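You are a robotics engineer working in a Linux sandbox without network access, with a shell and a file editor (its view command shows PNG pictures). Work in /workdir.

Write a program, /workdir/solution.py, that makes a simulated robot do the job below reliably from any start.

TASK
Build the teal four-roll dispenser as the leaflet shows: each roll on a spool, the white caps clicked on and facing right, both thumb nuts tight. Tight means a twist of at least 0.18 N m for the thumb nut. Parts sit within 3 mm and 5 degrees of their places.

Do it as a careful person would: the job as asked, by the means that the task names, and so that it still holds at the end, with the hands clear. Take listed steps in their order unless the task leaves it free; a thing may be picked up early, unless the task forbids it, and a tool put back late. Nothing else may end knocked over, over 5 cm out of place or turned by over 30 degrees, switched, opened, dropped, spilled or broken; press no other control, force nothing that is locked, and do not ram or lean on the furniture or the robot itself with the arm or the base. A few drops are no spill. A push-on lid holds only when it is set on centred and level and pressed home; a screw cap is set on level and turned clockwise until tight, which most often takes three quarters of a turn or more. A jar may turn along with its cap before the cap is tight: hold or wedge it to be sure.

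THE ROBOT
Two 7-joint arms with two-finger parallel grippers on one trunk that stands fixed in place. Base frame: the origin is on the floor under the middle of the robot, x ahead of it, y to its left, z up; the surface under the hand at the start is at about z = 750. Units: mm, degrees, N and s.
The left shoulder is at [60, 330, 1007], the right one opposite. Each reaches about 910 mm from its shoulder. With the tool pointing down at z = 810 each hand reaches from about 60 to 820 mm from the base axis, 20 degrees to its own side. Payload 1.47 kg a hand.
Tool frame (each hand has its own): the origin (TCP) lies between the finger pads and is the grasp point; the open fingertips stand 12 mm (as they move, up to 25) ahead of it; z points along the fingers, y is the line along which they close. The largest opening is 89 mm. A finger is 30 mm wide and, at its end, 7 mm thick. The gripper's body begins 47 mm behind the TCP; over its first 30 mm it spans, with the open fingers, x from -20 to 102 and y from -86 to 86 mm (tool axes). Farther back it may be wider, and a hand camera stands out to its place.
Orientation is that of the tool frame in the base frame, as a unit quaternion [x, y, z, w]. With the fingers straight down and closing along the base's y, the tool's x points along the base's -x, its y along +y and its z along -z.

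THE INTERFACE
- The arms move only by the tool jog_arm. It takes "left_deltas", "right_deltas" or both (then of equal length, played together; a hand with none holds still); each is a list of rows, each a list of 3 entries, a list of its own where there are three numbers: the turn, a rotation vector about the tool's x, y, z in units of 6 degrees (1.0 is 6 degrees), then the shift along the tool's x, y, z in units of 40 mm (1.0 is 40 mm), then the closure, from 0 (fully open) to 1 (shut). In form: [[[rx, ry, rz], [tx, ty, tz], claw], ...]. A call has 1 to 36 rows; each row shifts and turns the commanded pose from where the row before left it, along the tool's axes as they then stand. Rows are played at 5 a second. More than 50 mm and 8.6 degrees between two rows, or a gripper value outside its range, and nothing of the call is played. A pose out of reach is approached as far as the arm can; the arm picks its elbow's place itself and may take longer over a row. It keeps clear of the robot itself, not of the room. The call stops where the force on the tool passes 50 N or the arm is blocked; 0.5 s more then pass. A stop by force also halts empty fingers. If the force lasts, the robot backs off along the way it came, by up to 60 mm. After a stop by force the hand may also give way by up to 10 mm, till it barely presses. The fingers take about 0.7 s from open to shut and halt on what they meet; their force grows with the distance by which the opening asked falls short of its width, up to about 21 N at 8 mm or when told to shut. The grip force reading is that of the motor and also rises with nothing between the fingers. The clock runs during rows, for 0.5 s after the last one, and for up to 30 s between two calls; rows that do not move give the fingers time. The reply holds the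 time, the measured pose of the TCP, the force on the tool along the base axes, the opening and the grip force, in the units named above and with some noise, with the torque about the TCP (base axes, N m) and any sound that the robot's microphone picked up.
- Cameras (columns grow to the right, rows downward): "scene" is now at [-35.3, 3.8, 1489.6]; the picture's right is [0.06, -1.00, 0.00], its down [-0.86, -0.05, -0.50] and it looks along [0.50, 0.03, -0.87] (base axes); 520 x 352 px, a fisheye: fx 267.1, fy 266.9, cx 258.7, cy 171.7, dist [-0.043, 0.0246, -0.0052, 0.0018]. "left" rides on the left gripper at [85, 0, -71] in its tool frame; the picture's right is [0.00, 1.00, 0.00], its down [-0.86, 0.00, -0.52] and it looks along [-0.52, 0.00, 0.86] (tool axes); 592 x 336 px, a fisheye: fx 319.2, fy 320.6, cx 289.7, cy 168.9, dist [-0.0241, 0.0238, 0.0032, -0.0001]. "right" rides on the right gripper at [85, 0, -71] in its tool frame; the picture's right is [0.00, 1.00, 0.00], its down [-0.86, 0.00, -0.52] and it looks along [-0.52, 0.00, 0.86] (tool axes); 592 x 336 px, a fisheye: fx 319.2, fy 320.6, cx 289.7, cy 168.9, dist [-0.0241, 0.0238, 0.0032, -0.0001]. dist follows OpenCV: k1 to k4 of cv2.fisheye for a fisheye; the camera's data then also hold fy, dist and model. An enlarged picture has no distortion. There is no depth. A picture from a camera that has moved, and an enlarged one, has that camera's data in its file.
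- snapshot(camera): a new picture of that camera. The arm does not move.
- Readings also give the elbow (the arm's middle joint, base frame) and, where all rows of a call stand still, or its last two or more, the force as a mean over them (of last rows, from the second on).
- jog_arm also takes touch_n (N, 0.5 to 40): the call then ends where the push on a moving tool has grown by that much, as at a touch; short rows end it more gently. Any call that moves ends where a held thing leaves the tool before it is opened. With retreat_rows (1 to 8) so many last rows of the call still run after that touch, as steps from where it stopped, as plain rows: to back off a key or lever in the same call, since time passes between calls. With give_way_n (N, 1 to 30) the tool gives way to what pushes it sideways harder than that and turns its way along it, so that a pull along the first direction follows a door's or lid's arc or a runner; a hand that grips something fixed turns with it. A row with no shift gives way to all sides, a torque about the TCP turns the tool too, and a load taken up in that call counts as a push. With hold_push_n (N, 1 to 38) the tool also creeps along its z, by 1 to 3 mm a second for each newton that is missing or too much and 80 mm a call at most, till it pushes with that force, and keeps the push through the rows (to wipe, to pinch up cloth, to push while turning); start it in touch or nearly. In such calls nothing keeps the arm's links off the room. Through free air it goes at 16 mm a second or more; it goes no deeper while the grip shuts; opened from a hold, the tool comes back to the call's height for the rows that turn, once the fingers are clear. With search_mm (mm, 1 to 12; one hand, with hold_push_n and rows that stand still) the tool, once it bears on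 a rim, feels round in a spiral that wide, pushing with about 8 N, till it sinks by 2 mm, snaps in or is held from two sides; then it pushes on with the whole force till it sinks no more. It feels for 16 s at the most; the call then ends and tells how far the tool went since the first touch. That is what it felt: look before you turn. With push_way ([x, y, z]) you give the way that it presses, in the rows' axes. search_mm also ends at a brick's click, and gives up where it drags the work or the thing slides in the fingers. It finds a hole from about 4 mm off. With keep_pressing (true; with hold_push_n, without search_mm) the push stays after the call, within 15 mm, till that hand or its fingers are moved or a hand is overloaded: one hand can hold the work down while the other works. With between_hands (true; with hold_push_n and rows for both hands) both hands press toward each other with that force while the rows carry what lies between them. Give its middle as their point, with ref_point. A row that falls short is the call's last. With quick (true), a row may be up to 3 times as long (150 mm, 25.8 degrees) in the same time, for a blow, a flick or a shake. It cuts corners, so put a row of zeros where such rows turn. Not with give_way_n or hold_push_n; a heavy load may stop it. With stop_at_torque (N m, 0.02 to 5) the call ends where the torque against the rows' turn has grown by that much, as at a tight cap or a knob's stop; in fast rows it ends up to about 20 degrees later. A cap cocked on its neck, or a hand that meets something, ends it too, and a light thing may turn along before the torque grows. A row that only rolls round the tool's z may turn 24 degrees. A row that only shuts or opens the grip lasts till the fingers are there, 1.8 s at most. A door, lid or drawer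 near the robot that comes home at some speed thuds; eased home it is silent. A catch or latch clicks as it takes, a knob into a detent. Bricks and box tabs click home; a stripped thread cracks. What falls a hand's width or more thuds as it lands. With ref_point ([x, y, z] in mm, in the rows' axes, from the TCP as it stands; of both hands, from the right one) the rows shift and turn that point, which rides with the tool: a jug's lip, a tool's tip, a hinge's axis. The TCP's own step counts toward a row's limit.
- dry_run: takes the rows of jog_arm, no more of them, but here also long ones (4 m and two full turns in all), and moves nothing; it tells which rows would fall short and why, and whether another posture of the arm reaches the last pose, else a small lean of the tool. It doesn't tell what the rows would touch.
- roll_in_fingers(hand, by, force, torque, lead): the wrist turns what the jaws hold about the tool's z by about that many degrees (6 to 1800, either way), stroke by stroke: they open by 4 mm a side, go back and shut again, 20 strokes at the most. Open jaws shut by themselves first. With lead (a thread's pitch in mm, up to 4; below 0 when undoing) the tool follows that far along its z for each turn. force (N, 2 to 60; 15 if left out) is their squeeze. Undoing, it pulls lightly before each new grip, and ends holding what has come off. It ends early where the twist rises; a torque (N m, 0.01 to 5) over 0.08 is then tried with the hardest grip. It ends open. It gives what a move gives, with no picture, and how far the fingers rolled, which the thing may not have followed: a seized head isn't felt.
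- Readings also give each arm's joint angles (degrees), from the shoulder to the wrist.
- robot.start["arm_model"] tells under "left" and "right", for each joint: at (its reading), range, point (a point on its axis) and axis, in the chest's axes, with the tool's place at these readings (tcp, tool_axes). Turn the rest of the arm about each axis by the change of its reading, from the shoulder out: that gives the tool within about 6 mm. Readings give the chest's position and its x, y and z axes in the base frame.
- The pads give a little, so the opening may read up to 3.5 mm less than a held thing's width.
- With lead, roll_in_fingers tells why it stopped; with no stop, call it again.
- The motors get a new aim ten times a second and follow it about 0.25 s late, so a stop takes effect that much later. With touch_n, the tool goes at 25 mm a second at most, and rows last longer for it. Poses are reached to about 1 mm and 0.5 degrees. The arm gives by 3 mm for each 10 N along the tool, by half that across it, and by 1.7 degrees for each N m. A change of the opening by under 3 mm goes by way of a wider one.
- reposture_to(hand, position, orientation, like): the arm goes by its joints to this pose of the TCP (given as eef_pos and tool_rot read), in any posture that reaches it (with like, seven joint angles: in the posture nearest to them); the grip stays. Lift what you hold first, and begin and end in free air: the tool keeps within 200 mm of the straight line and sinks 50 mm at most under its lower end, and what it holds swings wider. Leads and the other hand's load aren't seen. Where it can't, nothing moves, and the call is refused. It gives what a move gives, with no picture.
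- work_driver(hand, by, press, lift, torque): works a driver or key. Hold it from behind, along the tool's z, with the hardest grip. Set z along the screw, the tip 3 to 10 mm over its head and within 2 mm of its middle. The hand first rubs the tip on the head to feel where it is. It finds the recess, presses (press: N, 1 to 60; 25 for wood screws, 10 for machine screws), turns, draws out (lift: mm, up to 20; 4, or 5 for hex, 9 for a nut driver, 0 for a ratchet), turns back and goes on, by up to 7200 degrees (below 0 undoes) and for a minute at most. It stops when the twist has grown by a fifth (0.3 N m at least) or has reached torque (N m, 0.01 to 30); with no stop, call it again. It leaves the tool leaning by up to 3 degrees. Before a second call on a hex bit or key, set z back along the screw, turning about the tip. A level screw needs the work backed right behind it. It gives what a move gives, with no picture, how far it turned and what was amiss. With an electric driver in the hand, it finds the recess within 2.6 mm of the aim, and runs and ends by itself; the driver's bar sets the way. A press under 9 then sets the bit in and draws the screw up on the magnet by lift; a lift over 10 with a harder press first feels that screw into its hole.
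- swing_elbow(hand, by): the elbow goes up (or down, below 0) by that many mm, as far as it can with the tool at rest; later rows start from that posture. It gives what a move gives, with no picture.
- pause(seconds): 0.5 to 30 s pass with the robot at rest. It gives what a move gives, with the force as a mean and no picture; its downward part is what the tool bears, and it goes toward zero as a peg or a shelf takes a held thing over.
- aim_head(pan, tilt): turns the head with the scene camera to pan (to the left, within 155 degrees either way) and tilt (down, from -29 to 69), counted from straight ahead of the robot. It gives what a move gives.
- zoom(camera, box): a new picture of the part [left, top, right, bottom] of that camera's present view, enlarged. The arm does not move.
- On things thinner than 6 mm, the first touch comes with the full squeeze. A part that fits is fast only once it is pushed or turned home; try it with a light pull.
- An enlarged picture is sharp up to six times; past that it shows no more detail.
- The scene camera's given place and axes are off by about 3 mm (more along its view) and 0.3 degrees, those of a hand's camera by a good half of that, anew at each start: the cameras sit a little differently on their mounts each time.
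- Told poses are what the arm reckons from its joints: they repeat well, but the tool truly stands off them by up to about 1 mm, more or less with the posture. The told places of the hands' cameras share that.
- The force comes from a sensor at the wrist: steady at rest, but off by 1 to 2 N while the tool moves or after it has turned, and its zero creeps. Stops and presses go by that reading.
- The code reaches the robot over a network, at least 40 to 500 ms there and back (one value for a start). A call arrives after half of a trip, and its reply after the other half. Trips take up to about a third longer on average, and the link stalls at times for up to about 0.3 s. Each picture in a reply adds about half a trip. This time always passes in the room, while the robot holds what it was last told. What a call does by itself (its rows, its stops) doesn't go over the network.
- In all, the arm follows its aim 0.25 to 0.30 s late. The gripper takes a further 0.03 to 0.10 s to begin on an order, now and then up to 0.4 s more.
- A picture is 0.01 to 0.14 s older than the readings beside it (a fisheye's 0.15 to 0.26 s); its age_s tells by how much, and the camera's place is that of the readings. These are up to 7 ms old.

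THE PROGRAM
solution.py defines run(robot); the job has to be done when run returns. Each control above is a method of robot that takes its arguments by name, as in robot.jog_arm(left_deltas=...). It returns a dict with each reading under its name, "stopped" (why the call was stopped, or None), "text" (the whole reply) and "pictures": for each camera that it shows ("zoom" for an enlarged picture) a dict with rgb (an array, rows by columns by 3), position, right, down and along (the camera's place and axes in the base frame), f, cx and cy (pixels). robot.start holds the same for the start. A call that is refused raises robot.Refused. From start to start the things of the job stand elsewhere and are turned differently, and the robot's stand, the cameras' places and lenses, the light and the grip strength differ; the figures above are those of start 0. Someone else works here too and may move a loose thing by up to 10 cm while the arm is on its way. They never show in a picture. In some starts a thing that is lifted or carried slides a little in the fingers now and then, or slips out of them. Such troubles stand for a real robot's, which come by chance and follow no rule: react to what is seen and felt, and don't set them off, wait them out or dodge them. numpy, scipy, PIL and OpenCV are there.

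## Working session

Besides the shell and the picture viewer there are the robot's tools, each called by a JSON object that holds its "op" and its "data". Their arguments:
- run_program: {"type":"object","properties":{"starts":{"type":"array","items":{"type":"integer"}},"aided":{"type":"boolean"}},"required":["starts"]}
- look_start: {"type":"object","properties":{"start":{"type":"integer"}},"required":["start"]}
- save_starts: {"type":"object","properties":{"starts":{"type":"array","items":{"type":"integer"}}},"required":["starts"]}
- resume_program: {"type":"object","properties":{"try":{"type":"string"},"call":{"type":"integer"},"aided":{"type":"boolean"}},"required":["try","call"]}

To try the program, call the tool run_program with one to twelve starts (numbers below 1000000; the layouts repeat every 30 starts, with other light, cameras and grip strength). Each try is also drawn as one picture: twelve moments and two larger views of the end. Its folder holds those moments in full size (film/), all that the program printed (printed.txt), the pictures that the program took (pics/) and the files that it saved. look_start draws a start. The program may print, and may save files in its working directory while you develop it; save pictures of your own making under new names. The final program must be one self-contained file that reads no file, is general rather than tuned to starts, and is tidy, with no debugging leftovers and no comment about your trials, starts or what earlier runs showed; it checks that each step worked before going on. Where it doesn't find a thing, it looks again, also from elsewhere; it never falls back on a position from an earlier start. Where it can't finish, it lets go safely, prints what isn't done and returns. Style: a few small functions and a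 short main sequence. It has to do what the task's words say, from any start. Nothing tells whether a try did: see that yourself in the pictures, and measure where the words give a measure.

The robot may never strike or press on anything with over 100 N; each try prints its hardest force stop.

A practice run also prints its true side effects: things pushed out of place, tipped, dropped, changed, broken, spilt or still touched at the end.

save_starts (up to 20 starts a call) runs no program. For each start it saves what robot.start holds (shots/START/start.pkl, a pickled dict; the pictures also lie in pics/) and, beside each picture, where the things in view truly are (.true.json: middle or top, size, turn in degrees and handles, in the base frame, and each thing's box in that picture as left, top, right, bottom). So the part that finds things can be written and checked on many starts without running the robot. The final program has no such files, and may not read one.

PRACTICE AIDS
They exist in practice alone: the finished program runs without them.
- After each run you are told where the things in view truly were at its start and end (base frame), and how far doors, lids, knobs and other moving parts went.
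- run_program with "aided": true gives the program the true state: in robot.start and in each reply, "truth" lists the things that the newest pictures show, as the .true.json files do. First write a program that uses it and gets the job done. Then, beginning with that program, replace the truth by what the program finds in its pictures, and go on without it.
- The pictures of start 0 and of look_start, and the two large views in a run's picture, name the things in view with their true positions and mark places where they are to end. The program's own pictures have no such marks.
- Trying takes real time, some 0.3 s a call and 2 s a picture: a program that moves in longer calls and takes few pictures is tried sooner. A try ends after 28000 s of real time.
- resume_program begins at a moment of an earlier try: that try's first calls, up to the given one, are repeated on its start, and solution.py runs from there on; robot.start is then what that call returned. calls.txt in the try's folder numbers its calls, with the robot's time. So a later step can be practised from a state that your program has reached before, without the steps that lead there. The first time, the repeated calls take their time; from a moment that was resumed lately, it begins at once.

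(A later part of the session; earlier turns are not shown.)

```bash
cd /workdir && wc -l src/*.py dev/tail.py && cat src/a_geom.py src/b_kit.py
```

```text
  154 src/a_geom.py
  205 src/b_kit.py
  219 src/c_vision.py
  175 src/d_arm.py
  412 src/e_bench.py
  123 src/f_job.py
  114 dev/tail.py
 1402 total
"""Builds the four-roll tape dispenser.

The head camera finds the kit by matching models of its parts to the picture. A hand camera looks again
before each grasp, lines the held part up with its seat and checks it there. Units: mm, degrees, N.
"""
import itertools
import re
from dataclasses import dataclass, field, replace
from functools import cache, cached_property
from operator import itemgetter

import cv2
import numpy as np
from scipy.spatial import ConvexHull, KDTree
from scipy.spatial.transform import Rotation

TABLE = 750.0
TRUNK = 150  # the hands stay ahead of this x
WALL = -330  # the elbows stay left of this y
X, Y, Z = np.eye(3)
inv, norm, first = np.linalg.inv, np.linalg.norm, itemgetter(0)


class Trouble(Exception):
    """A step did not work."""


# ---------------------------------------------------------------- poses (4 x 4)

def shift(*position):
    pose = np.eye(4)
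    pose[:3, 3] = np.ravel(position)
    return pose


def turn(rotvec):
    pose = np.eye(4)
    pose[:3, :3] = cv2.Rodrigues(np.radians(rotvec))[0]
    return pose


def raised(pose, height):
    return shift(height * Z) @ pose


def apply(pose, points):
    return points @ pose[:3, :3].T + pose[:3, 3]


def nudged(pose, step):
    """The pose shifted by step[:3] and turned about its own origin by step[3:]."""
    return shift(pose[:3, 3] + step[:3]) @ turn(step[3:]) @ shift(-pose[:3, 3]) @ pose


def offset(start, end):
    """The step that nudges one pose into another."""
    rotation = Rotation.from_matrix(end[:3, :3] @ start[:3, :3].T)
    return np.r_[end[:3, 3] - start[:3, 3], rotation.as_rotvec(degrees=True)]


def near(one, other, distance, angle=360):
    step = offset(one, other)
    return norm(step[:3]) < distance and norm(step[3:]) < angle


def unit(vectors):
    return vectors / (norm(vectors, axis=-1, keepdims=True) + 1e-9)


def thinned(rows, count):
    return rows[np.random.default_rng(0).permutation(len(rows))[:count]]


# ---------------------------------------------------------------- shapes

def box(xs, ys, zs):
    """All points with these coordinates: the corners of a box, or a grid."""
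    return np.stack(np.meshgrid(xs, ys, zs, indexing="ij"), -1).reshape(-1, 3).astype(float)


def disc(radius, low, high, x=0, y=0):
    angles = np.linspace(0, 2 * np.pi, 48 if radius > 15 else 24, endpoint=False)
    return np.array([[x + radius * np.cos(a), y + radius * np.sin(a), z] for a in angles for z in (low, high)])


def peg(radius, foot, tip, chamfer):
    return np.vstack([disc(radius, foot, tip - np.sign(tip - foot) * chamfer), disc(radius - chamfer, foot, tip)])


def hull_edges(hull, spacing):
    """Samples along the edges of a convex hull: point, direction and the two face normals."""
    rows = []
    for face, corner in itertools.product(range(len(hull.simplices)), range(3)):
        other = hull.neighbors[face, corner]
        normals = hull.equations[[face, other], :3]
        if other > face and normals[0] @ normals[1] < 0.9999:
            a, b = hull.points[np.delete(hull.simplices[face], corner)]
            count = max(1, round(norm(b - a) / spacing))
            rows += [[a + (b - a) * (k + 0.5) / count, unit(b - a), *normals] for k in range(count)]
    return np.array(rows)


def within(hulls, points, margin=0):
    inside = np.zeros(points.shape[:-1], bool)
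    for planes in hulls:
        inside |= (points @ planes[:, :-1].T + planes[:, -1]).max(-1) < margin
    return inside


class Shape:
    """Convex solids less convex holes."""

    def __init__(self, solids, holes=(), spacing=2.0):
        hulls = [ConvexHull(corners) for corners in (*solids, *holes)]
        planes = [np.unique(hull.equations.round(5), axis=0) for hull in hulls]
        self.solids, self.holes = planes[:len(solids)], planes[len(solids):]
        corners = np.vstack(solids)
        self.radius = norm(corners, axis=1).max()

        edges = np.vstack([hull_edges(hull, spacing) for hull in hulls])
        point, along, normal = edges[:, None, 0], edges[:, None, 1], edges[:, None, 2]
        angle = np.radians(np.arange(5, 360, 10))[:, None]
        filled = self.contains(point + 0.2 * (np.cos(angle) * normal + np.sin(angle) * np.cross(along, normal)))
        outside = filled.any(1) & ~filled.all(1)
        self.edges, self.sharp = edges[outside], abs(filled[outside].mean(1) - 0.5) > 0.09

        spans = zip(corners.min(0) + 0.5, corners.max(0) - 0.5)
        grid = box(*(np.linspace(low, high, 2 + int((high - low) / spacing / 3)) for low, high in spans))
        self.inside = grid[self.contains(grid)]
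        cloud = np.vstack([self.edges[self.sharp, 0], self.edges[:, 0], self.inside])
        self.cloud = cloud[np.unique(cloud // (2 * spacing), axis=0, return_index=True)[1]]

    def contains(self, points):
        return within(self.solids, points) & ~within(self.holes, points)

    def hides(self, points, eye):
        """Which of the points the shape hides from the eye."""
        hidden = np.zeros(len(points), bool)
        for planes in self.solids:
            height = points @ planes[:, :3].T + planes[:, 3] + 0.1
            rate = (eye - points) @ planes[:, :3].T + 1e-9
            enter = np.where(rate < 0, -height / rate, 0).max(1).clip(0)
            leave = np.where(rate > 0, -height / rate, 1).min(1).clip(None, 1)
            hit = leave > enter
            share = (enter + (leave - enter) * np.arange(1, 8)[:, None] / 8)[:, hit, None]
            hidden[hit] |= ~within(self.holes, points[hit] + share * (eye - points[hit])).all(0)
        return hidden

    def outline(self, eye):
        """Points and directions of the creases and of the silhouette."""
        facing = np.einsum("nk,njk->nj", eye - self.edges[:, 0], self.edges[:, 2:]) > 0
        return self.edges[self.sharp | (facing[:, 0] != facing[:, 1]), :2]


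# ---------------------------------------------------------------- the kit

LEVEL = (20, 20, 0.4, 0.1, 0.1, 20)  # how far a pose may be off: along x, y, z and about them
LOOSE = (20, 20, 3, 6, 6, 20)
STILL = (1, 1, 1, 1, 1, 1)
HELD = (10, 10, 1.5, 3, 3, 15)  # with the fingers closing along z


def fingertip(opening):
    """How far the fingertips stand ahead of the TCP."""
    return np.sqrt(55 ** 2 - (opening / 2 - 9) ** 2) - 30


@dataclass
class Hold:
    """A place at which the fingers can close across a part."""
    width: float
    pose: np.ndarray  # in the part's frame, the fingers closing along its y
    depth: float  # how far below it the fingers may reach
    pitches: tuple  # of the fingers; above 0 the camera's side is up
    cost: float = 0

    def tool(self, pitch, aside, overlap):
        return self.pose @ turn(180 * X) @ turn(pitch * Y) @ shift(aside, 0, overlap - fingertip(self.width))

    def for_mounting(self):
        """Tool poses in the part's frame, each with its cost."""
        for pitch in self.pitches:
            aside, slope = 8 * np.clip(pitch / 15, -1, 1), np.radians(abs(pitch))
            overlap = np.clip((self.depth - (16 - abs(aside)) * np.sin(slope)) / np.cos(slope), 1.5, 18)
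            yield self.tool(pitch, aside, overlap), self.cost + abs(pitch) / 8

    def from_all_sides(self):
        """The same for a fallen part: the more upright it can be set down, the better."""
        for pitch, (aside, overlap) in itertools.product(range(-165, 195, 15), ((0, 9), (-9, 3), (9, 3))):
            yield self.tool(pitch, aside, overlap), self.cost + max(abs(pitch - 10) - 40, 0) / 2 - overlap / 2


def tilts(*angles, axes=(Y,)):
    return tuple(angle * unit(axis) for angle in angles for axis in axes)


@dataclass(eq=False)
class Kind:
    name: str
    shape: Shape
    colour: tuple  # logs of red and blue over green, and of green over the picture's median
    spins: tuple = (0, 180)  # turns about its z that leave it the same
    rests: tuple = (0 * Y,)  # the tilts in which it may lie, the usual ones first
    leans: tuple = tilts(40, 75, 115, 150, 180)  # rarer ones, against other things
    perch: float = 0  # how high over the table it usually lies
    holds: tuple = ()
    entry: float = 0  # how deep it goes into its seat
    drop: float = 0  # how far short of its seat it may be let go
    proud: float = 0  # how far short of its seat it stays until it is fastened

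    @property
    def spread(self):
        return LOOSE if self.holds else LEVEL


def horn(x, foot, shoulder, top):
    """The solid and the notch of a support for the reels."""
    xs = (x - 6.95, x + 6.95)
    solid = np.vstack([box(xs, (-24.8, 24.8), np.unique([foot, shoulder])), box(xs, (-13.8, 13.8), top)])
    funnel = np.vstack([box(xs, (-4.8, 4.8), top - 7.5), box(xs, (-8.1, 8.1), top)])
    return [solid], [funnel, box(xs, (-4.8, 4.8), (top - 15.5, top))]


def base_shape():
    solids = [box((-96.8, 96.8), (-38.2, 111.4), (0, 20)), box((-96.8, 96.8), (88.6, 111.4), (20, 55))]
    solids += [disc(2.9, 55, 69, x, 100) for x in (-70, 70)]
    holes = [box((x - 7.4, x + 7.4), (-25.35, 25.35), (6, 20)) for x in (-43, 0, 43)]
    for solid, notch in (horn(x, 20, 20, 67.8) for x in (-86, 86)):
        solids, holes = solids + solid, holes + notch
    return Shape(solids, holes, 3)


def rack_shape(height, radius):
    return Shape([box((-125, 125), (-14, 14), (0, height))], [disc(radius, 4, height, x) for x in RACK_HOLES], 3)


def blade(half, ys, tip):
    """A layer of a finger, with its rounded tip."""
    arc = 2.7 * (1 - np.array([[np.cos(a), np.sin(a)] for a in np.radians([0, 30, 60, 90])]))
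    return np.vstack([box((-half, half), ys, -39)] + [box((x - half, half - x), ys, tip - z) for x, z in arc])


ROUND = tuple(range(0, 360, 15))
RACK_HOLES = (-105, -35, 35, 105)
WOOD = (0.2, -0.42, 0.2)
BASE = Kind("base", base_shape(), (-0.6, 0.05, -0.1), spins=(0,))
LEAFLET = Kind("leaflet", Shape([box((-214, 214), (-152, 152), (-1, 1))], spacing=6), (0, -0.03, 0.7), (0,), (60 * X,))
SPOOL_RACK = Kind("spool rack", rack_shape(12, 4.5), WOOD)
CAP_RACK = Kind("cap rack", rack_shape(15, 6.6), WOOD)
SUPPORT_RACK = Kind(
    "support rack", Shape([box((-60, 60), (-35, 35), (0, 11.8))],
                          [box((x - 7.9, x + 7.9), (-26.3, 26.3), (4, 11.8)) for x in (-42, 0, 42)], 3), WOOD)
PLATE_STAND = Kind(
    "plate stand", Shape([box((x - 5, x + 5), (-25, 25), (0, 12)) for x in (-45, 45)]
                         + [box((-40, 40), (-25, -15), (0, 4))], spacing=3), WOOD, spins=(0,))
SUPPORT = Kind(
    "support", Shape(*horn(0, -31, -17, 31)), (0, -0.03, -0.1), rests=(*tilts(0, 90, 30, 60, 120), 103 * X),
    holds=(Hold(14, shift(14 * Z) @ turn(90 * Z), 17, (-30, -15, 0, 15, 30)), Hold(46, shift(-2 * Z), 0, (), 5)),
    leans=tilts(*range(20, 180, 22), axes=(X, X + Y, X - Y)) + tilts(150, 180), perch=4, entry=14, drop=4)
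PLATE = Kind(
    "tear plate", Shape([box((-95, 95), (-12.6, 12.6), (-2, 2))], [disc(3.85, -2, 2, x) for x in (-70, 70)]),
    (0, -0.03, 0.5), rests=(*tilts(0, 15), 40 * X),
    holds=tuple(Hold(24, shift(x * X), depth, (0,), abs(x) / 5 + 7 - depth)
                for x in range(-75, 90, 15) for depth in (7, 3)),
    leans=tilts(7, 25, 35) + tilts(25, 60, 85, axes=(X, 4 * X + Y, 4 * X - Y)), perch=12, entry=14, drop=9)
NUT = Kind(
    "thumb nut", Shape([disc(12.8, -5, 5), disc(7, -10, -5)], [disc(3.05, -10, 5)], 1.5),
    (0.25, -1.1, 0), ROUND, tilts(0, 180, 90, 41),
    holds=(Hold(24.5, np.eye(4), 5, (0, 20, 40)),), entry=10, drop=7.5, proud=5.5)
SPOOL = Kind(
    "spool", Shape([disc(4, -20, -14), disc(24, -14, -10), disc(18.2, -10, 9.4)], [disc(6.15, -1, 9.4)]),
    (0, -0.03, -0.8), ROUND, tilts(0, 19, 107, 180, 60, 145),
    holds=(Hold(36.4, shift(Z), 8, (-30, -15, 0, 15, 30, 45)),), perch=6, entry=6, drop=2.5)
CAP = Kind(
    "cap", Shape([peg(5.85, -2, -11, 1.5), disc(24, -2, 2), peg(4, 2, 8, 0.8)]),
    (0, -0.03, 0.7), ROUND, tilts(0, 23, 163, 180, 55, 130), tilts(40, 75, 95, 115, 148),
    holds=(Hold(48, np.eye(4), 4, (-15, 0, 15)), Hold(8, shift(5 * Z), 2.2, (0,), 10)),
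    perch=6, entry=9, drop=6, proud=4)
ROLL = Shape([disc(29, -9.5, 9.5)], [disc(18.7, -9.5, 9.5)])
RIM = turn(90 * X) @ shift(21 * Z)  # of a roll that stands on edge
COLOURS = dict(orange=(0.55, -0.9, -0.1), green=(-0.6, -0.37, 0), cream=(0.06, -0.2, 0.6), blue=(-0.4, 0.5, -0.2))
ROLLS = [Kind(f"{name} roll", ROLL, colour, ROUND, tilts(0, 25, 55, 90), tilts(12, 40, 72), entry=19.4, drop=8,
              holds=(Hold(58, shift(Z), 7.5, (-30, -15, 0, 15, 30, 40, 50, 60)), Hold(19, RIM, 0, (), 20)))
         for name, colour in COLOURS.items()]
REELS = [Kind(f"{name} reel", ROLL, colour, ROUND, tilts(0, 90, 20, 160, 55, 125), perch=6,
              holds=(Hold(58, shift(-2 * Z), 8, (-40, -45)), Hold(58, turn(90 * Y), 10, (-30, -15, 0, 15, 30)),
                     Hold(58, turn(180 * Y), 9, (45, 55)), Hold(27.4, RIM, 0, (), 20)), entry=30, drop=4)
         for name, colour in COLOURS.items()]
FINGER = Kind("finger", Shape([blade(15, (0, 2), -1), blade(16, (2, 7.2), 0), blade(8, (7.2, 14), -9.5)]), (0, 0, -1.2))


@dataclass(eq=False)
class Thing:
    kind: Kind
    pose: np.ndarray = field(default_factory=lambda: np.eye(4))
    fittings: list = field(default_factory=list)  # the things mounted on it, posed in its frame
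    strayed: bool = False  # whether it was found away from where it should be

    @property
    def place(self):
        return self.pose[:3, 3]

    def at(self, pose):
        return replace(self, pose=pose)

    def pieces(self):
        yield self.kind, self.pose
        for fitting in self.fittings:
            yield from fitting.at(self.pose @ fitting.pose).pieces()

    def cloud(self):
        return np.vstack([apply(pose, kind.shape.cloud) for kind, pose in self.pieces()])

    def bottom(self):
        return self.cloud()[:, 2].min()

    def footing(self):
        """The point under it on the table, or on whatever taller it lies on."""
        return np.r_[self.place[:2], self.bottom() if self.bottom() > TABLE + 15 else TABLE]

    def resting(self, footing, *rests):
        """The thing lying on a point with these tilts, turned every way."""
        step = 30 if self.kind.spins == ROUND else 12 if self.kind is SUPPORT else 4
        for tilt in rests:
            height = self.kind.perch * (not tilt.any() and footing[2] == TABLE) - self.at(turn(tilt)).bottom()
            for yaw in np.arange(0, 360 if norm(tilt) % 180 else 360 / len(self.kind.spins), step):
                yield self.at(shift(footing + height * Z) @ turn(yaw * Z) @ turn(tilt))

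    def sunk_in(self, others):
        points = apply(self.pose, thinned(self.kind.shape.inside, 100))
        return sum(kind.shape.contains(apply(inv(pose), points)).mean() for other in others
                   for kind, pose in other.pieces() if norm(pose[:3, 3] - self.place) < kind.shape.radius + 30) > 0.12

    def surfaced(self, others, eye):
        """The thing, brought toward the eye till it is out of the others."""
        closer = (self.at(shift(way * unit(eye - self.place)) @ self.pose) for way in range(0, 100, 4))
        return next((thing for thing in closer if not thing.sunk_in(others)), self)

    def outline(self, eye, others=()):
        """Points and directions of the edges that show from the eye."""
        edges = np.vstack([kind.shape.outline(apply(inv(pose), eye)) @ pose[:3, :3].T + [pose[:3, 3], 0 * Z]
                           for kind, pose in self.pieces()])
        return edges[visible(edges[:, 0], eye, [self, *others])].swapaxes(0, 1)


RACKED_SUPPORTS = Thing(replace(SUPPORT, rests=tilts(0), perch=0, holds=()), fittings=[
    Thing(SUPPORT, shift(-42 * X)), Thing(SUPPORT, shift(42 * X)), Thing(SUPPORT_RACK, shift(-35 * Z))])


def visible(points, eye, things):
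    shown, rays = np.ones(len(points), bool), unit(points - eye)
    for kind, pose in (piece for thing in things for piece in thing.pieces()):
        sight = pose[:3, 3] - eye
        behind = shown & (sight @ sight - (rays @ sight) ** 2 < kind.shape.radius ** 2)
        if behind.any():
            shown[behind] = ~kind.shape.hides(apply(inv(pose), points[behind]), apply(inv(pose), eye))
    return shown
```

```bash
cd /workdir && cat src/c_vision.py
```

```text
# ---------------------------------------------------------------- seeing

SURE = 0.38  # the least score of a thing that is where it is expected
CERTAIN = 0.55  # and of one that turns up elsewhere


def camera_pose(picture):
    pose = shift(picture["position"])
    pose[:3, :3] = Rotation.from_matrix(np.array([picture[axis] for axis in ("right", "down", "along")]).T).as_matrix()
    return pose


def lattice(radius, spacing, heights=0):
    span = spacing * np.arange(-(radius // spacing), radius // spacing + 1)
    points = box(span, span, heights)
    return points[norm(points[:, :2], axis=1) <= radius]


class View:
    """An enlarged picture, and the means to match things to it."""

    def __init__(self, picture, correction, foreground=()):
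        self.foreground, self.novel = foreground, 1
        self.pose = camera_pose(picture) @ correction
        self.eye = self.pose[:3, 3]
        self.focal = f = picture["f"]
        self.projection = np.array([[f, 0, picture["cx"]], [0, f, picture["cy"]], Z]) @ inv(self.pose)[:3]
        self.light = cv2.GaussianBlur(16 * np.sqrt(picture["rgb"].astype(np.float32) + 4), (0, 0), 0.8)
        red, green, blue = cv2.split(2 * np.log(self.light))
        self.colours = np.dstack([red - green, blue - green, green - np.median(green)])
        self.edge_field, self.likeness = cache(self.edge_field), cache(self.likeness)

    def correction(self, seen, true):
        """The change to the camera's pose that would show a thing at its true place."""
        return inv(self.pose) @ true.pose @ inv(seen.pose) @ self.pose

    def pixels(self, points):
        scaled = apply(self.projection, points)
        return (scaled[..., :2] / scaled[..., 2:].clip(1)).astype(np.float32)

    def pixel_size(self, place):
        return norm(place - self.eye) / self.focal

    def shows(self, points):
        return (abs(self.pixels(points) - len(self.light) / 2) < len(self.light) / 2 - 5).all(-1)

    def sample(self, image, points, shifts):
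        """The image's values at the points: a row for each shift."""
        u, v, w = (np.add.outer(np.float32(shifts @ row[:3]), np.float32(points @ row[:3] + row[3]))
                   for row in self.projection)
        return cv2.remap(image, u / w, v / w, cv2.INTER_LINEAR)

    def outline(self, thing, others):
        points, directions = thing.outline(self.eye, [*others, *self.foreground])
        shown = thinned(np.flatnonzero(self.shows(points)), 500)
        return points[shown], directions[shown]

    def edge_field(self, blur):
        """For each pixel the doubled angle of its edge, as a vector that is up to 1 long."""
        light = cv2.GaussianBlur(self.light, (0, 0), blur)
        dx, dy = (cv2.Sobel(light, -1, *order) / 8 for order in ((1, 0), (0, 1)))
        strength = (dx * dx + dy * dy).sum(2, keepdims=True) + 5 / (1 + blur ** 2)
        return np.float32(np.dstack([(dy * dy - dx * dx).sum(2), (-2 * dx * dy).sum(2)]) / strength)

    def likeness(self, colour):
        red, blue, brightness = cv2.split(self.colours - np.float32(colour))
        hue = np.hypot(red, blue) / np.float32(0.12 + 0.2 * norm(colour[:2]))
        return np.exp(-hue ** 2 / 2 - (brightness ** 2) ** 2)

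    @cached_property
    def table(self):
        """A mask of the table top: the hull of the largest wooden patch."""
        _, labels, stats, _ = cv2.connectedComponentsWithStats(cv2.erode(np.uint8(self.likeness(WOOD) > 0.35), None))
        patch = cv2.findNonZero(np.uint8(labels == np.r_[0, stats[1:, cv2.CC_STAT_AREA]].argmax()))
        return cv2.fillConvexPoly(np.zeros(labels.shape, np.float32), cv2.convexHull(patch), 1)

    def blot_out(self, image, thing):
        if self.shows(thing.cloud()).any():
            cv2.fillConvexPoly(image, np.int32(cv2.convexHull(self.pixels(thing.cloud()))), 0)

    def discount(self, backdrop):
        """Keeps searches away from what looks the same as in an earlier picture."""
        change = norm(cv2.blur(self.light - backdrop / np.median(backdrop / self.light), (3, 3)), axis=2)
        self.novel = cv2.dilate(np.float32(change > 14), None, iterations=3)

    def unexplained(self, colour, blur, known):
        """The edges, and the likeness to a colour, of what is on the table besides the known things."""
        red, blue, brightness = cv2.split(self.colours - np.median(self.colours[self.table * self.likeness(WOOD) > 0.35], axis=0))
        bare = np.exp(-(red ** 2 + blue ** 2) / 0.12 ** 2 - (brightness.clip(0) / 0.35) ** 2)
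        edged, tinted = self.table.clip(0.7), self.table.clip(0.15) * (1 - bare) ** 2 * self.novel
        for thing in (*known, *self.foreground):
            columns, rows = self.pixels(self.outline(thing, ())[0]).round().astype(int).T
            edged[rows, columns] = 0
            for kind, pose in thing.pieces():
                if kind.colour[:2] == colour[:2]:
                    self.blot_out(tinted, Thing(kind, pose))
        edged = cv2.erode(edged, None, iterations=round(1 + blur))
        return self.edge_field(blur) * edged[..., None], self.likeness(colour) * tinted

    def patchiness(self, tint, points):
        """How much more of the tint there is close round each point than farther off."""
        inner, outer = (cv2.blur(tint, (int(width / self.pixel_size(points.mean(0))),) * 2) for width in (45, 110))
        columns, rows = self.pixels(points).clip(0, len(tint) - 1).astype(int).T
        return (inner - 0.8 * outer)[rows, columns] * self.shows(points)

    def scores(self, thing, others, edges, tint, shifts):
        """How well outline and colour agree with the picture, for each shift of the thing."""
        points, directions = (rows[:100 if len(shifts) > 1000 else None] for rows in self.outline(thing, others))
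        inside = apply(thing.pose, thinned(thing.kind.shape.inside, 50))
        inside = inside[visible(inside, self.eye, [*others, *self.foreground]) & self.shows(inside)]
        if len(points) < 20:
            return np.zeros(len(shifts))
        u, v = unit(self.pixels(points + directions) - self.pixels(points)).T
        doubled = np.c_[u * u - v * v, 2 * u * v]
        weights = 1 - doubled @ doubled.mean(0)  # edges that run across most others count more
        along = self.sample(edges, points, shifts).reshape(len(shifts), -1) @ (doubled * weights[:, None]).ravel()
        alike = self.sample(tint, inside, shifts).mean(1) if len(inside) > 3 else 1
        return along / (weights.sum() + 2) * np.sqrt(np.clip(1.5 * alike, 0, 1))

    def score(self, thing, others, tint=None):
        tint = self.likeness(thing.kind.colour) if tint is None else tint
        return self.scores(thing, others, self.edge_field(0.5), tint, np.zeros((1, 3)))[0]

    def nearest_edges(self, points, directions, coarseness):
        """Points of an outline, the way across it, how far that way the picture has an edge, and its weight."""
        reach = 1.5 * np.clip(1.33 / self.pixel_size(points.mean(0)), 2, 5.3) ** coarseness
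        across = unit(np.cross(points - self.eye, directions))
        size = apply(inv(self.pose), points)[:, 2, None] / self.focal
        steps = np.arange(-int(2.5 * reach) - 3, int(2.5 * reach) + 4)
        line = points[:, None] + (across * size)[:, None] * steps[:, None]
        profile = sum(cv2.remap(self.light, self.pixels(line + k * (directions * size)[:, None]), None, cv2.INTER_LINEAR)
                      for k in (-1, 1)) / 2
        slope = norm(profile[:, 2:] - profile[:, :-2], axis=2) * self.shows(line[:, 1:-1])
        before, peak, after = slope[:, :-2], slope[:, 1:-1], slope[:, 2:]
        place = steps[2:-2] + (before - after) / 2 / np.minimum(before - 2 * peak + after, -1e-6)
        peak = np.where((peak >= before) & (peak > after) & (peak > 3), peak, 0)
        best = np.arange(len(points)), (peak.clip(0, 30) * np.exp(-(place / reach) ** 2 / 2)).argmax(1)
        weight = peak[best].clip(0, 20) / 20 / (1 + (place[best] / reach / 0.6) ** 2) / (3 * size[:, 0]) ** 2
        return points, across, place[best] * size[:, 0], weight


def fit(views, thing, others, spread, axes=np.eye(3)):
    """The thing, moved so that its outline lies on the pictures' edges. The spread is along the given axes."""
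    prior = np.kron(np.eye(2), axes) / spread
    prior, start = prior @ prior.T, thing.pose
    for coarseness in (1, 0.5, 0):
        outlines = [(view, *outline) for view in views if len((outline := view.outline(thing, others))[0]) >= 20]
        back = inv(thing.pose)
        for _ in range(4 if outlines else 0):
            moved = thing.pose @ back
            edges = [view.nearest_edges(apply(moved, points), directions @ moved[:3, :3].T, coarseness)
                     for view, points, directions in outlines]
            points, across, distance, weight = map(np.concatenate, zip(*edges))
            slopes = np.c_[across, np.radians(np.cross(points - thing.place, across))]
            step = np.linalg.solve(slopes.T * weight @ slopes + prior,
                                   slopes.T @ (weight * distance) - prior @ offset(start, thing.pose))
            thing = thing.at(nudged(thing.pose, step))
    return thing


def match(views, tints, thing, others, spread, axes=np.eye(3)):
    """The score of a thing once it is fitted, and the fitted thing. The views may disagree a little."""
    fits = [fit(views, thing, others, spread, axes)]
    if len(views) > 1:
        joint = fit(views, fits[0], others, spread, axes)
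        fits = [fit([view], joint, others, STILL) for view in views]
    return np.mean([view.score(it, others, tint) for view, tint, it in zip(views, tints, fits)]), fits[-1]


def likeliest(views, others, matches):
    """The best match among those that lie the way that accounts for the most edges."""
    edges = [score * sum(len(view.outline(thing, others)[0]) for view in views) ** 0.4 for score, thing in matches]
    axis = matches[np.argmax(edges)][1].pose[:3, 2]
    return max((it for it in matches if it[1].pose[:3, 2] @ axis > 0.7), key=first)


def search(views, fields, guesses, shifts, others, count):
    """The most promising among the guesses at a thing's pose, with all the shifts tried."""
    apart = min(norm(shifts, axis=1).max() / 6, 20)
    scores = sum(np.array([view.scores(guess, others, *field, shifts) for guess in guesses])
                 for view, field in zip(views, fields))
    for _ in range(count):
        guess, spot = np.unravel_index(scores.argmax(), scores.shape)
        yield guesses[guess].at(shift(shifts[spot]) @ guesses[guess].pose)
        scores[max(guess - 2, 0):guess + 3, norm(shifts - shifts[spot], axis=1) < apart] = -1


def find(views, thing, others, footing, radius):
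    """The best score and match for a thing within a radius of a point. Several views tell its height too."""
    kind, size, solid = thing.kind, views[0].pixel_size(footing), len(views) > 1 and thing.kind.holds
    spacing = max(3 if solid else 2, kind.shape.radius / 30, radius / 100)
    fields = [view.unexplained(kind.colour, round(spacing / view.pixel_size(footing) / 2, 1), others) for view in views]
    shifts = lattice(radius, spacing, range(-4, 76, 4) if solid else 0)
    if kind.holds:
        patches = sum(view.patchiness(tint, footing + 10 * Z + shifts) for view, (_, tint) in zip(views, fields))
        shifts = shifts[np.argsort(-patches)[:3000]]
    tints, found = [tint.clip(0.4) if solid else tint for _, tint in fields], []
    for rarity, rests in enumerate([[tilt] for tilt in kind.rests] + ([kind.leans] if solid else [])):
        count = 2 if rarity and len(rests) == 1 else 6
        for guess in search(views, fields, list(thing.resting(footing, *rests)), shifts, (), count):
            guess = guess.surfaced(others, views[0].eye) if kind.holds and not solid else guess
            score, fitted = match(views, tints, guess, others, kind.spread)
            found.append((score if solid else score - 0.03 * size * min(rarity, 2) ** 2, fitted))
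    if radius > 30 and not solid:
        best = max(found, key=first)
        return max(best, find(views, thing, others, best[1].footing(), 30), key=first)
    return likeliest(views, others, found)


def track(views, thing, others, spread, axes=np.eye(3), turns=(0,)):
    """The best score and match for a thing that may have slid a little square to the last of the axes."""
    tints = [view.likeness(thing.kind.colour).clip(0.4) for view in views]  # glare may hide the colour
    fields = [(view.edge_field(round(0.8 / view.pixel_size(thing.place), 1)), tint) for view, tint in zip(views, tints)]
    guesses = [thing.at(nudged(thing.pose, np.r_[0 * Z, angle * axes[:, 2]])) for angle in turns]
    slid = [match(views, tints, guess, others, spread, axes)
            for guess in search(views, fields, guesses, lattice(15, 1.5) @ axes.T, others, 3)]
    edge_on = thing.kind is SUPPORT and len(views) == 1  # its depth and pitch hardly show
    score, unmoved = match(views, tints, thing, others, *([LEVEL] if edge_on else [spread, axes]))
    return max((score + (0.12 if edge_on else 0.02), unmoved), *slid, key=first)
```

```bash
cd /workdir && cat src/d_arm.py
```

```text
# ---------------------------------------------------------------- the arms

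WIDEST = 89
PARKED = {"left": (0, -10, 0, 110, 0, 80, -70), "right": (12, 0, 0, 55, 0, 80, 0)}  # joint angles out of the head's view
USUAL = {"left": (0, 20, 0, 80, 0, 70, 0), "right": (0, 20, -20, 80, 0, 70, 0)}  # the right elbow leans off the wall


def gripper_boxes(opening, held):
    """Low and high corners of boxes round a finger, its rib and linkage, body, wrist, camera and load."""
    side, tip = opening / 2, fingertip(opening)
    boxes = [[(-16, side, tip - 40), (16, side + 7.2, tip)], [(-8, side, tip - 45), (8, side + 14, tip - 10)],
             [(-18, 0, -80), (18, side + 32, tip - 42)], [(-18, 0, -80), (18, side + 52, tip - 57)],
             [(-28, 0, -77), (39, 54, -44)], [(-57, 0, -290), (57, 57, -77)], [(0, -16, -100), (108, 16, -64)]]
    return np.float32(boxes + ([[held.cloud().min(0), held.cloud().max(0)]] if held else []))


def corners(boxes):
    return np.vstack([box((low[0], high[0]), (-high[1], high[1]), (low[2], high[2])) for low, high in boxes])


def clearances(boxes, pose, cloud):
    """How far each box, or its mirror image, keeps from the points with the tool at a pose."""
    points = np.float32(apply(inv(pose), cloud)).T.copy()
    points[1] = abs(points[1])
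    return np.array([np.maximum(low - points, points - high).max(0).min() for low, high in boxes[..., None]])


def enlarged(robot, camera, share=1.0):
    """A new picture of the square in the middle of a camera's view that takes up a share of its height."""
    size = np.array(robot.start["pictures"][camera]["rgb"].shape[1::-1])
    square = np.r_[size - share * size[1], size + share * size[1]] / 2
    return robot.zoom(camera=camera, box=square.astype(int).tolist())["pictures"]["zoom"]


class Arm:
    def __init__(self, robot, side):
        self.robot, self.side = robot, side
        self.model = {name: np.array(values) for name, values in robot.start["arm_model"][side].items()}
        self.chest = shift(robot.start["chest position"])
        self.held = None  # the thing in the fingers, posed in the tool's frame
        self.taken_from = None  # where it can be put back
        self.width = WIDEST
        self.read(robot.start)
        self.aim, self.opening = self.pose, WIDEST  # as last commanded
        self.mount = inv(self.pose) @ camera_pose(robot.start["pictures"][side])
        self.correction = np.eye(4)

    def read(self, reply):
        self.pose = shift(reply[f"{self.side}_eef_pos"])
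        self.pose[:3, :3] = Rotation.from_quat(reply[f"{self.side}_tool_rot"]).as_matrix()
        before, self.width = self.width, reply[f"{self.side}_grip_width"]
        self.joints = np.array(reply[f"{self.side}_joint angles"])
        if reply["stopped"]:
            self.aim = self.pose
        if self.held and self.width < 2:
            self.held = None
            raise Trouble("it slipped out of the fingers")
        if self.held and abs(self.width - before) > 5:
            self.held.pose, self.taken_from = nudged(self.held.pose, np.r_[10 * Z, 90 * X]), None
            raise Trouble("it tipped over in the fingers")
        return reply

    def forward(self, joints):
        """The tool's poses for rows of joint angles, how they change with each angle, and the elbow's places."""
        poses, axes, pivots = np.tile(self.chest, (len(joints), 1, 1)), [], []
        for axis, point, angles in zip(self.model["axis"], self.model["point"], (joints - self.model["at"]).T):
            axes.append(poses[:, :3, :3] @ axis)
            pivots.append(poses[:, :3] @ np.r_[point, 1])
            poses[:, :3, :3] @= Rotation.from_rotvec(np.outer(angles, axis), degrees=True).as_matrix()
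            poses[:, :3, 3] = pivots[-1] - poses[:, :3, :3] @ point
        poses = poses @ shift(self.model["tcp"])
        poses[:, :3, :3] @= self.model["tool_axes"].T
        slopes = np.dstack([np.radians(np.cross(axes, poses[:, :3, 3] - pivots)), axes])
        return poses, slopes.swapaxes(0, 1), pivots[3]

    def solve(self, goals, likes=None):
        """Joint angles for tool poses, how far the tool has to lean to get there, and the poses with that lean."""
        if likes is None:
            way = goals[:, :3, 3] - 250 * goals[:, :3, 2] - self.model["point"][0]
            likes = USUAL[self.side] - np.outer(np.degrees(np.arctan2(way[:, 1], way[:, 0])), np.eye(7)[0])
        low, high = self.model["range"].T + [(8, 8, 8, 45, 8, 8, -999), (-8, -8, -8, -25, -8, -8, 999)]
        joints, weights = likes, np.repeat([1, 0.5], 3)
        bias = np.array([0, 0, 1e-3, 0, 5e-5, 0, 0])
        for _ in range(30):
            poses, slopes, elbows = self.forward(joints)
            lean = Rotation.from_matrix(goals[:, :3, :3] @ poses[:, :3, :3].swapaxes(1, 2)).as_rotvec(degrees=True)
            miss = np.c_[goals[:, :3, 3] - poses[:, :3, 3], lean]
            beyond = joints.clip(low, high) - joints
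            stiffness = np.eye(7) * (0.005 + bias + 10 * (beyond != 0))[:, None]
            pull = np.einsum("njk,nk->nj", slopes, miss * weights ** 2) + bias * (likes - joints) + 10 * beyond
            step = np.linalg.solve(slopes * weights ** 2 @ slopes.swapaxes(1, 2) + stiffness, pull[..., None])[..., 0]
            joints = joints + step / (abs(step).max(1, keepdims=True) / 30).clip(1)
        joints[:, 6] = (joints[:, 6] + 180) % 360 - 180
        poses[:, :3, 3], leans = goals[:, :3, 3], np.where(elbows[:, 1] > WALL, norm(miss, axis=1), np.inf)
        return joints, leans, np.where(leans[:, None, None] < 0.5, goals, poses)

    def posture(self, goal, like=None):
        """Goes by the joints to a pose close by."""
        joints, _, poses = self.solve(goal[None], (self.joints if like is None else like)[None])
        self.aim = poses[0]
        reply = self.read(self.robot.reposture_to(
            hand=self.side, position=goal[:3, 3].tolist(), like=joints[0].tolist(),
            orientation=Rotation.from_matrix(self.aim[:3, :3]).as_quat().tolist()))
        if reply["stopped"]:
            raise Trouble(reply["stopped"])

    def travel(self, goal, cloud, joints=None):
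        """Goes to a pose at the lowest level at which hand and load clear the points."""
        joints = self.solve(goal[None])[0][0] if joints is None else joints
        legs = 1 + int(max(norm(offset(self.pose, goal)[:3]) / 130, abs(joints - self.joints)[:6].max() / 35))
        postures = np.linspace(self.joints, joints, 12 * legs + 1)
        line = np.linspace(self.pose[:3, 3], goal[:3, 3], len(postures))
        poses, boxes = self.forward(postures)[0], gripper_boxes(self.width, self.held)
        for level in np.arange(line[:, 2].min(), TABLE + 400, 15):
            poses[:, :3, 3] = np.maximum(line, (-np.inf, -np.inf, level))
            if all(apply(pose, corners(boxes))[:, 2].min() > TABLE + 15 and clearances(boxes, pose, cloud).min() > 12
                   for pose in poses):
                break
        for pose, like in zip(poses[::12], postures[::12]):
            if not near(pose, self.pose, 5, 5) and not near(pose, goal, 5, 15):
                self.posture(pose, like)
        self.posture(goal, joints)

    def park(self, cloud):
        joints = np.array(PARKED[self.side], float)
        if norm(joints - self.joints) > 15:
            self.travel(self.forward(joints[None])[0][0], cloud, joints)

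    def jog(self, goal, pace=15, rest=0, **options):
        """Goes straight to a pose, by the pace in each row, and rests for some rows."""
        step = offset(self.aim, goal)
        count = 1 + int(max(norm(step[:3]) / pace, norm(step[3:]) / 8))
        poses = [nudged(self.aim, share * step) for share in np.linspace(0, 1, min(count, 30) + 1)] + [goal] * rest
        steps = [offset(np.eye(4), inv(before) @ after) for before, after in zip(poses, poses[1:])]
        rows = [[(step[3:] / 6).tolist(), (step[:3] / 40).tolist(), 1 - self.opening / WIDEST] for step in steps]
        self.aim = goal
        return self.read(self.robot.jog_arm(**{f"{self.side}_deltas": rows}, **options))

    def grip(self, opening):
        self.opening = min(opening, WIDEST)
        if abs(self.width - self.opening) > 1:
            self.jog(self.aim, rest=1)

    def press(self, force, **options):
        """Presses straight down. Tells whether a click was heard."""
        reply = self.jog(self.aim, rest=7, hold_push_n=force, push_way=(-self.aim[2, :3]).tolist(), **options)
        self.aim = self.pose
        return bool(re.search("heard.*snap", reply["text"]))

    def rise(self, height):
        """Goes straight up. Pressed fingertips coming free can end the move once."""
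        goal = raised(self.aim, height)
        if self.jog(goal)["stopped"]:
            self.jog(goal)

    def fingers(self):
        finger = shift(0, self.width / 2, fingertip(self.width))
        return Thing(FINGER, self.pose @ finger, [Thing(FINGER, inv(finger) @ turn(180 * Z) @ finger)])

    def look(self):
        self.read(self.robot.pause(seconds=0.6))
        picture = enlarged(self.robot, self.side)
        self.pose = camera_pose(picture) @ inv(self.mount)
        return View(picture, self.correction, [self.fingers()])

    def calibrate(self):
        """Finds how the hand's camera really sits, from the sight of the fingers."""
        self.grip(50)
        view = self.look()
        seen = fingers = view.foreground.pop()
        for _ in range(2):
            seen = track([view], seen, (), (3, 3, 3, 0.02, 0.02, 0.02), view.pose[:3, :3])[1]
        self.correction = view.correction(seen, fingers)
```

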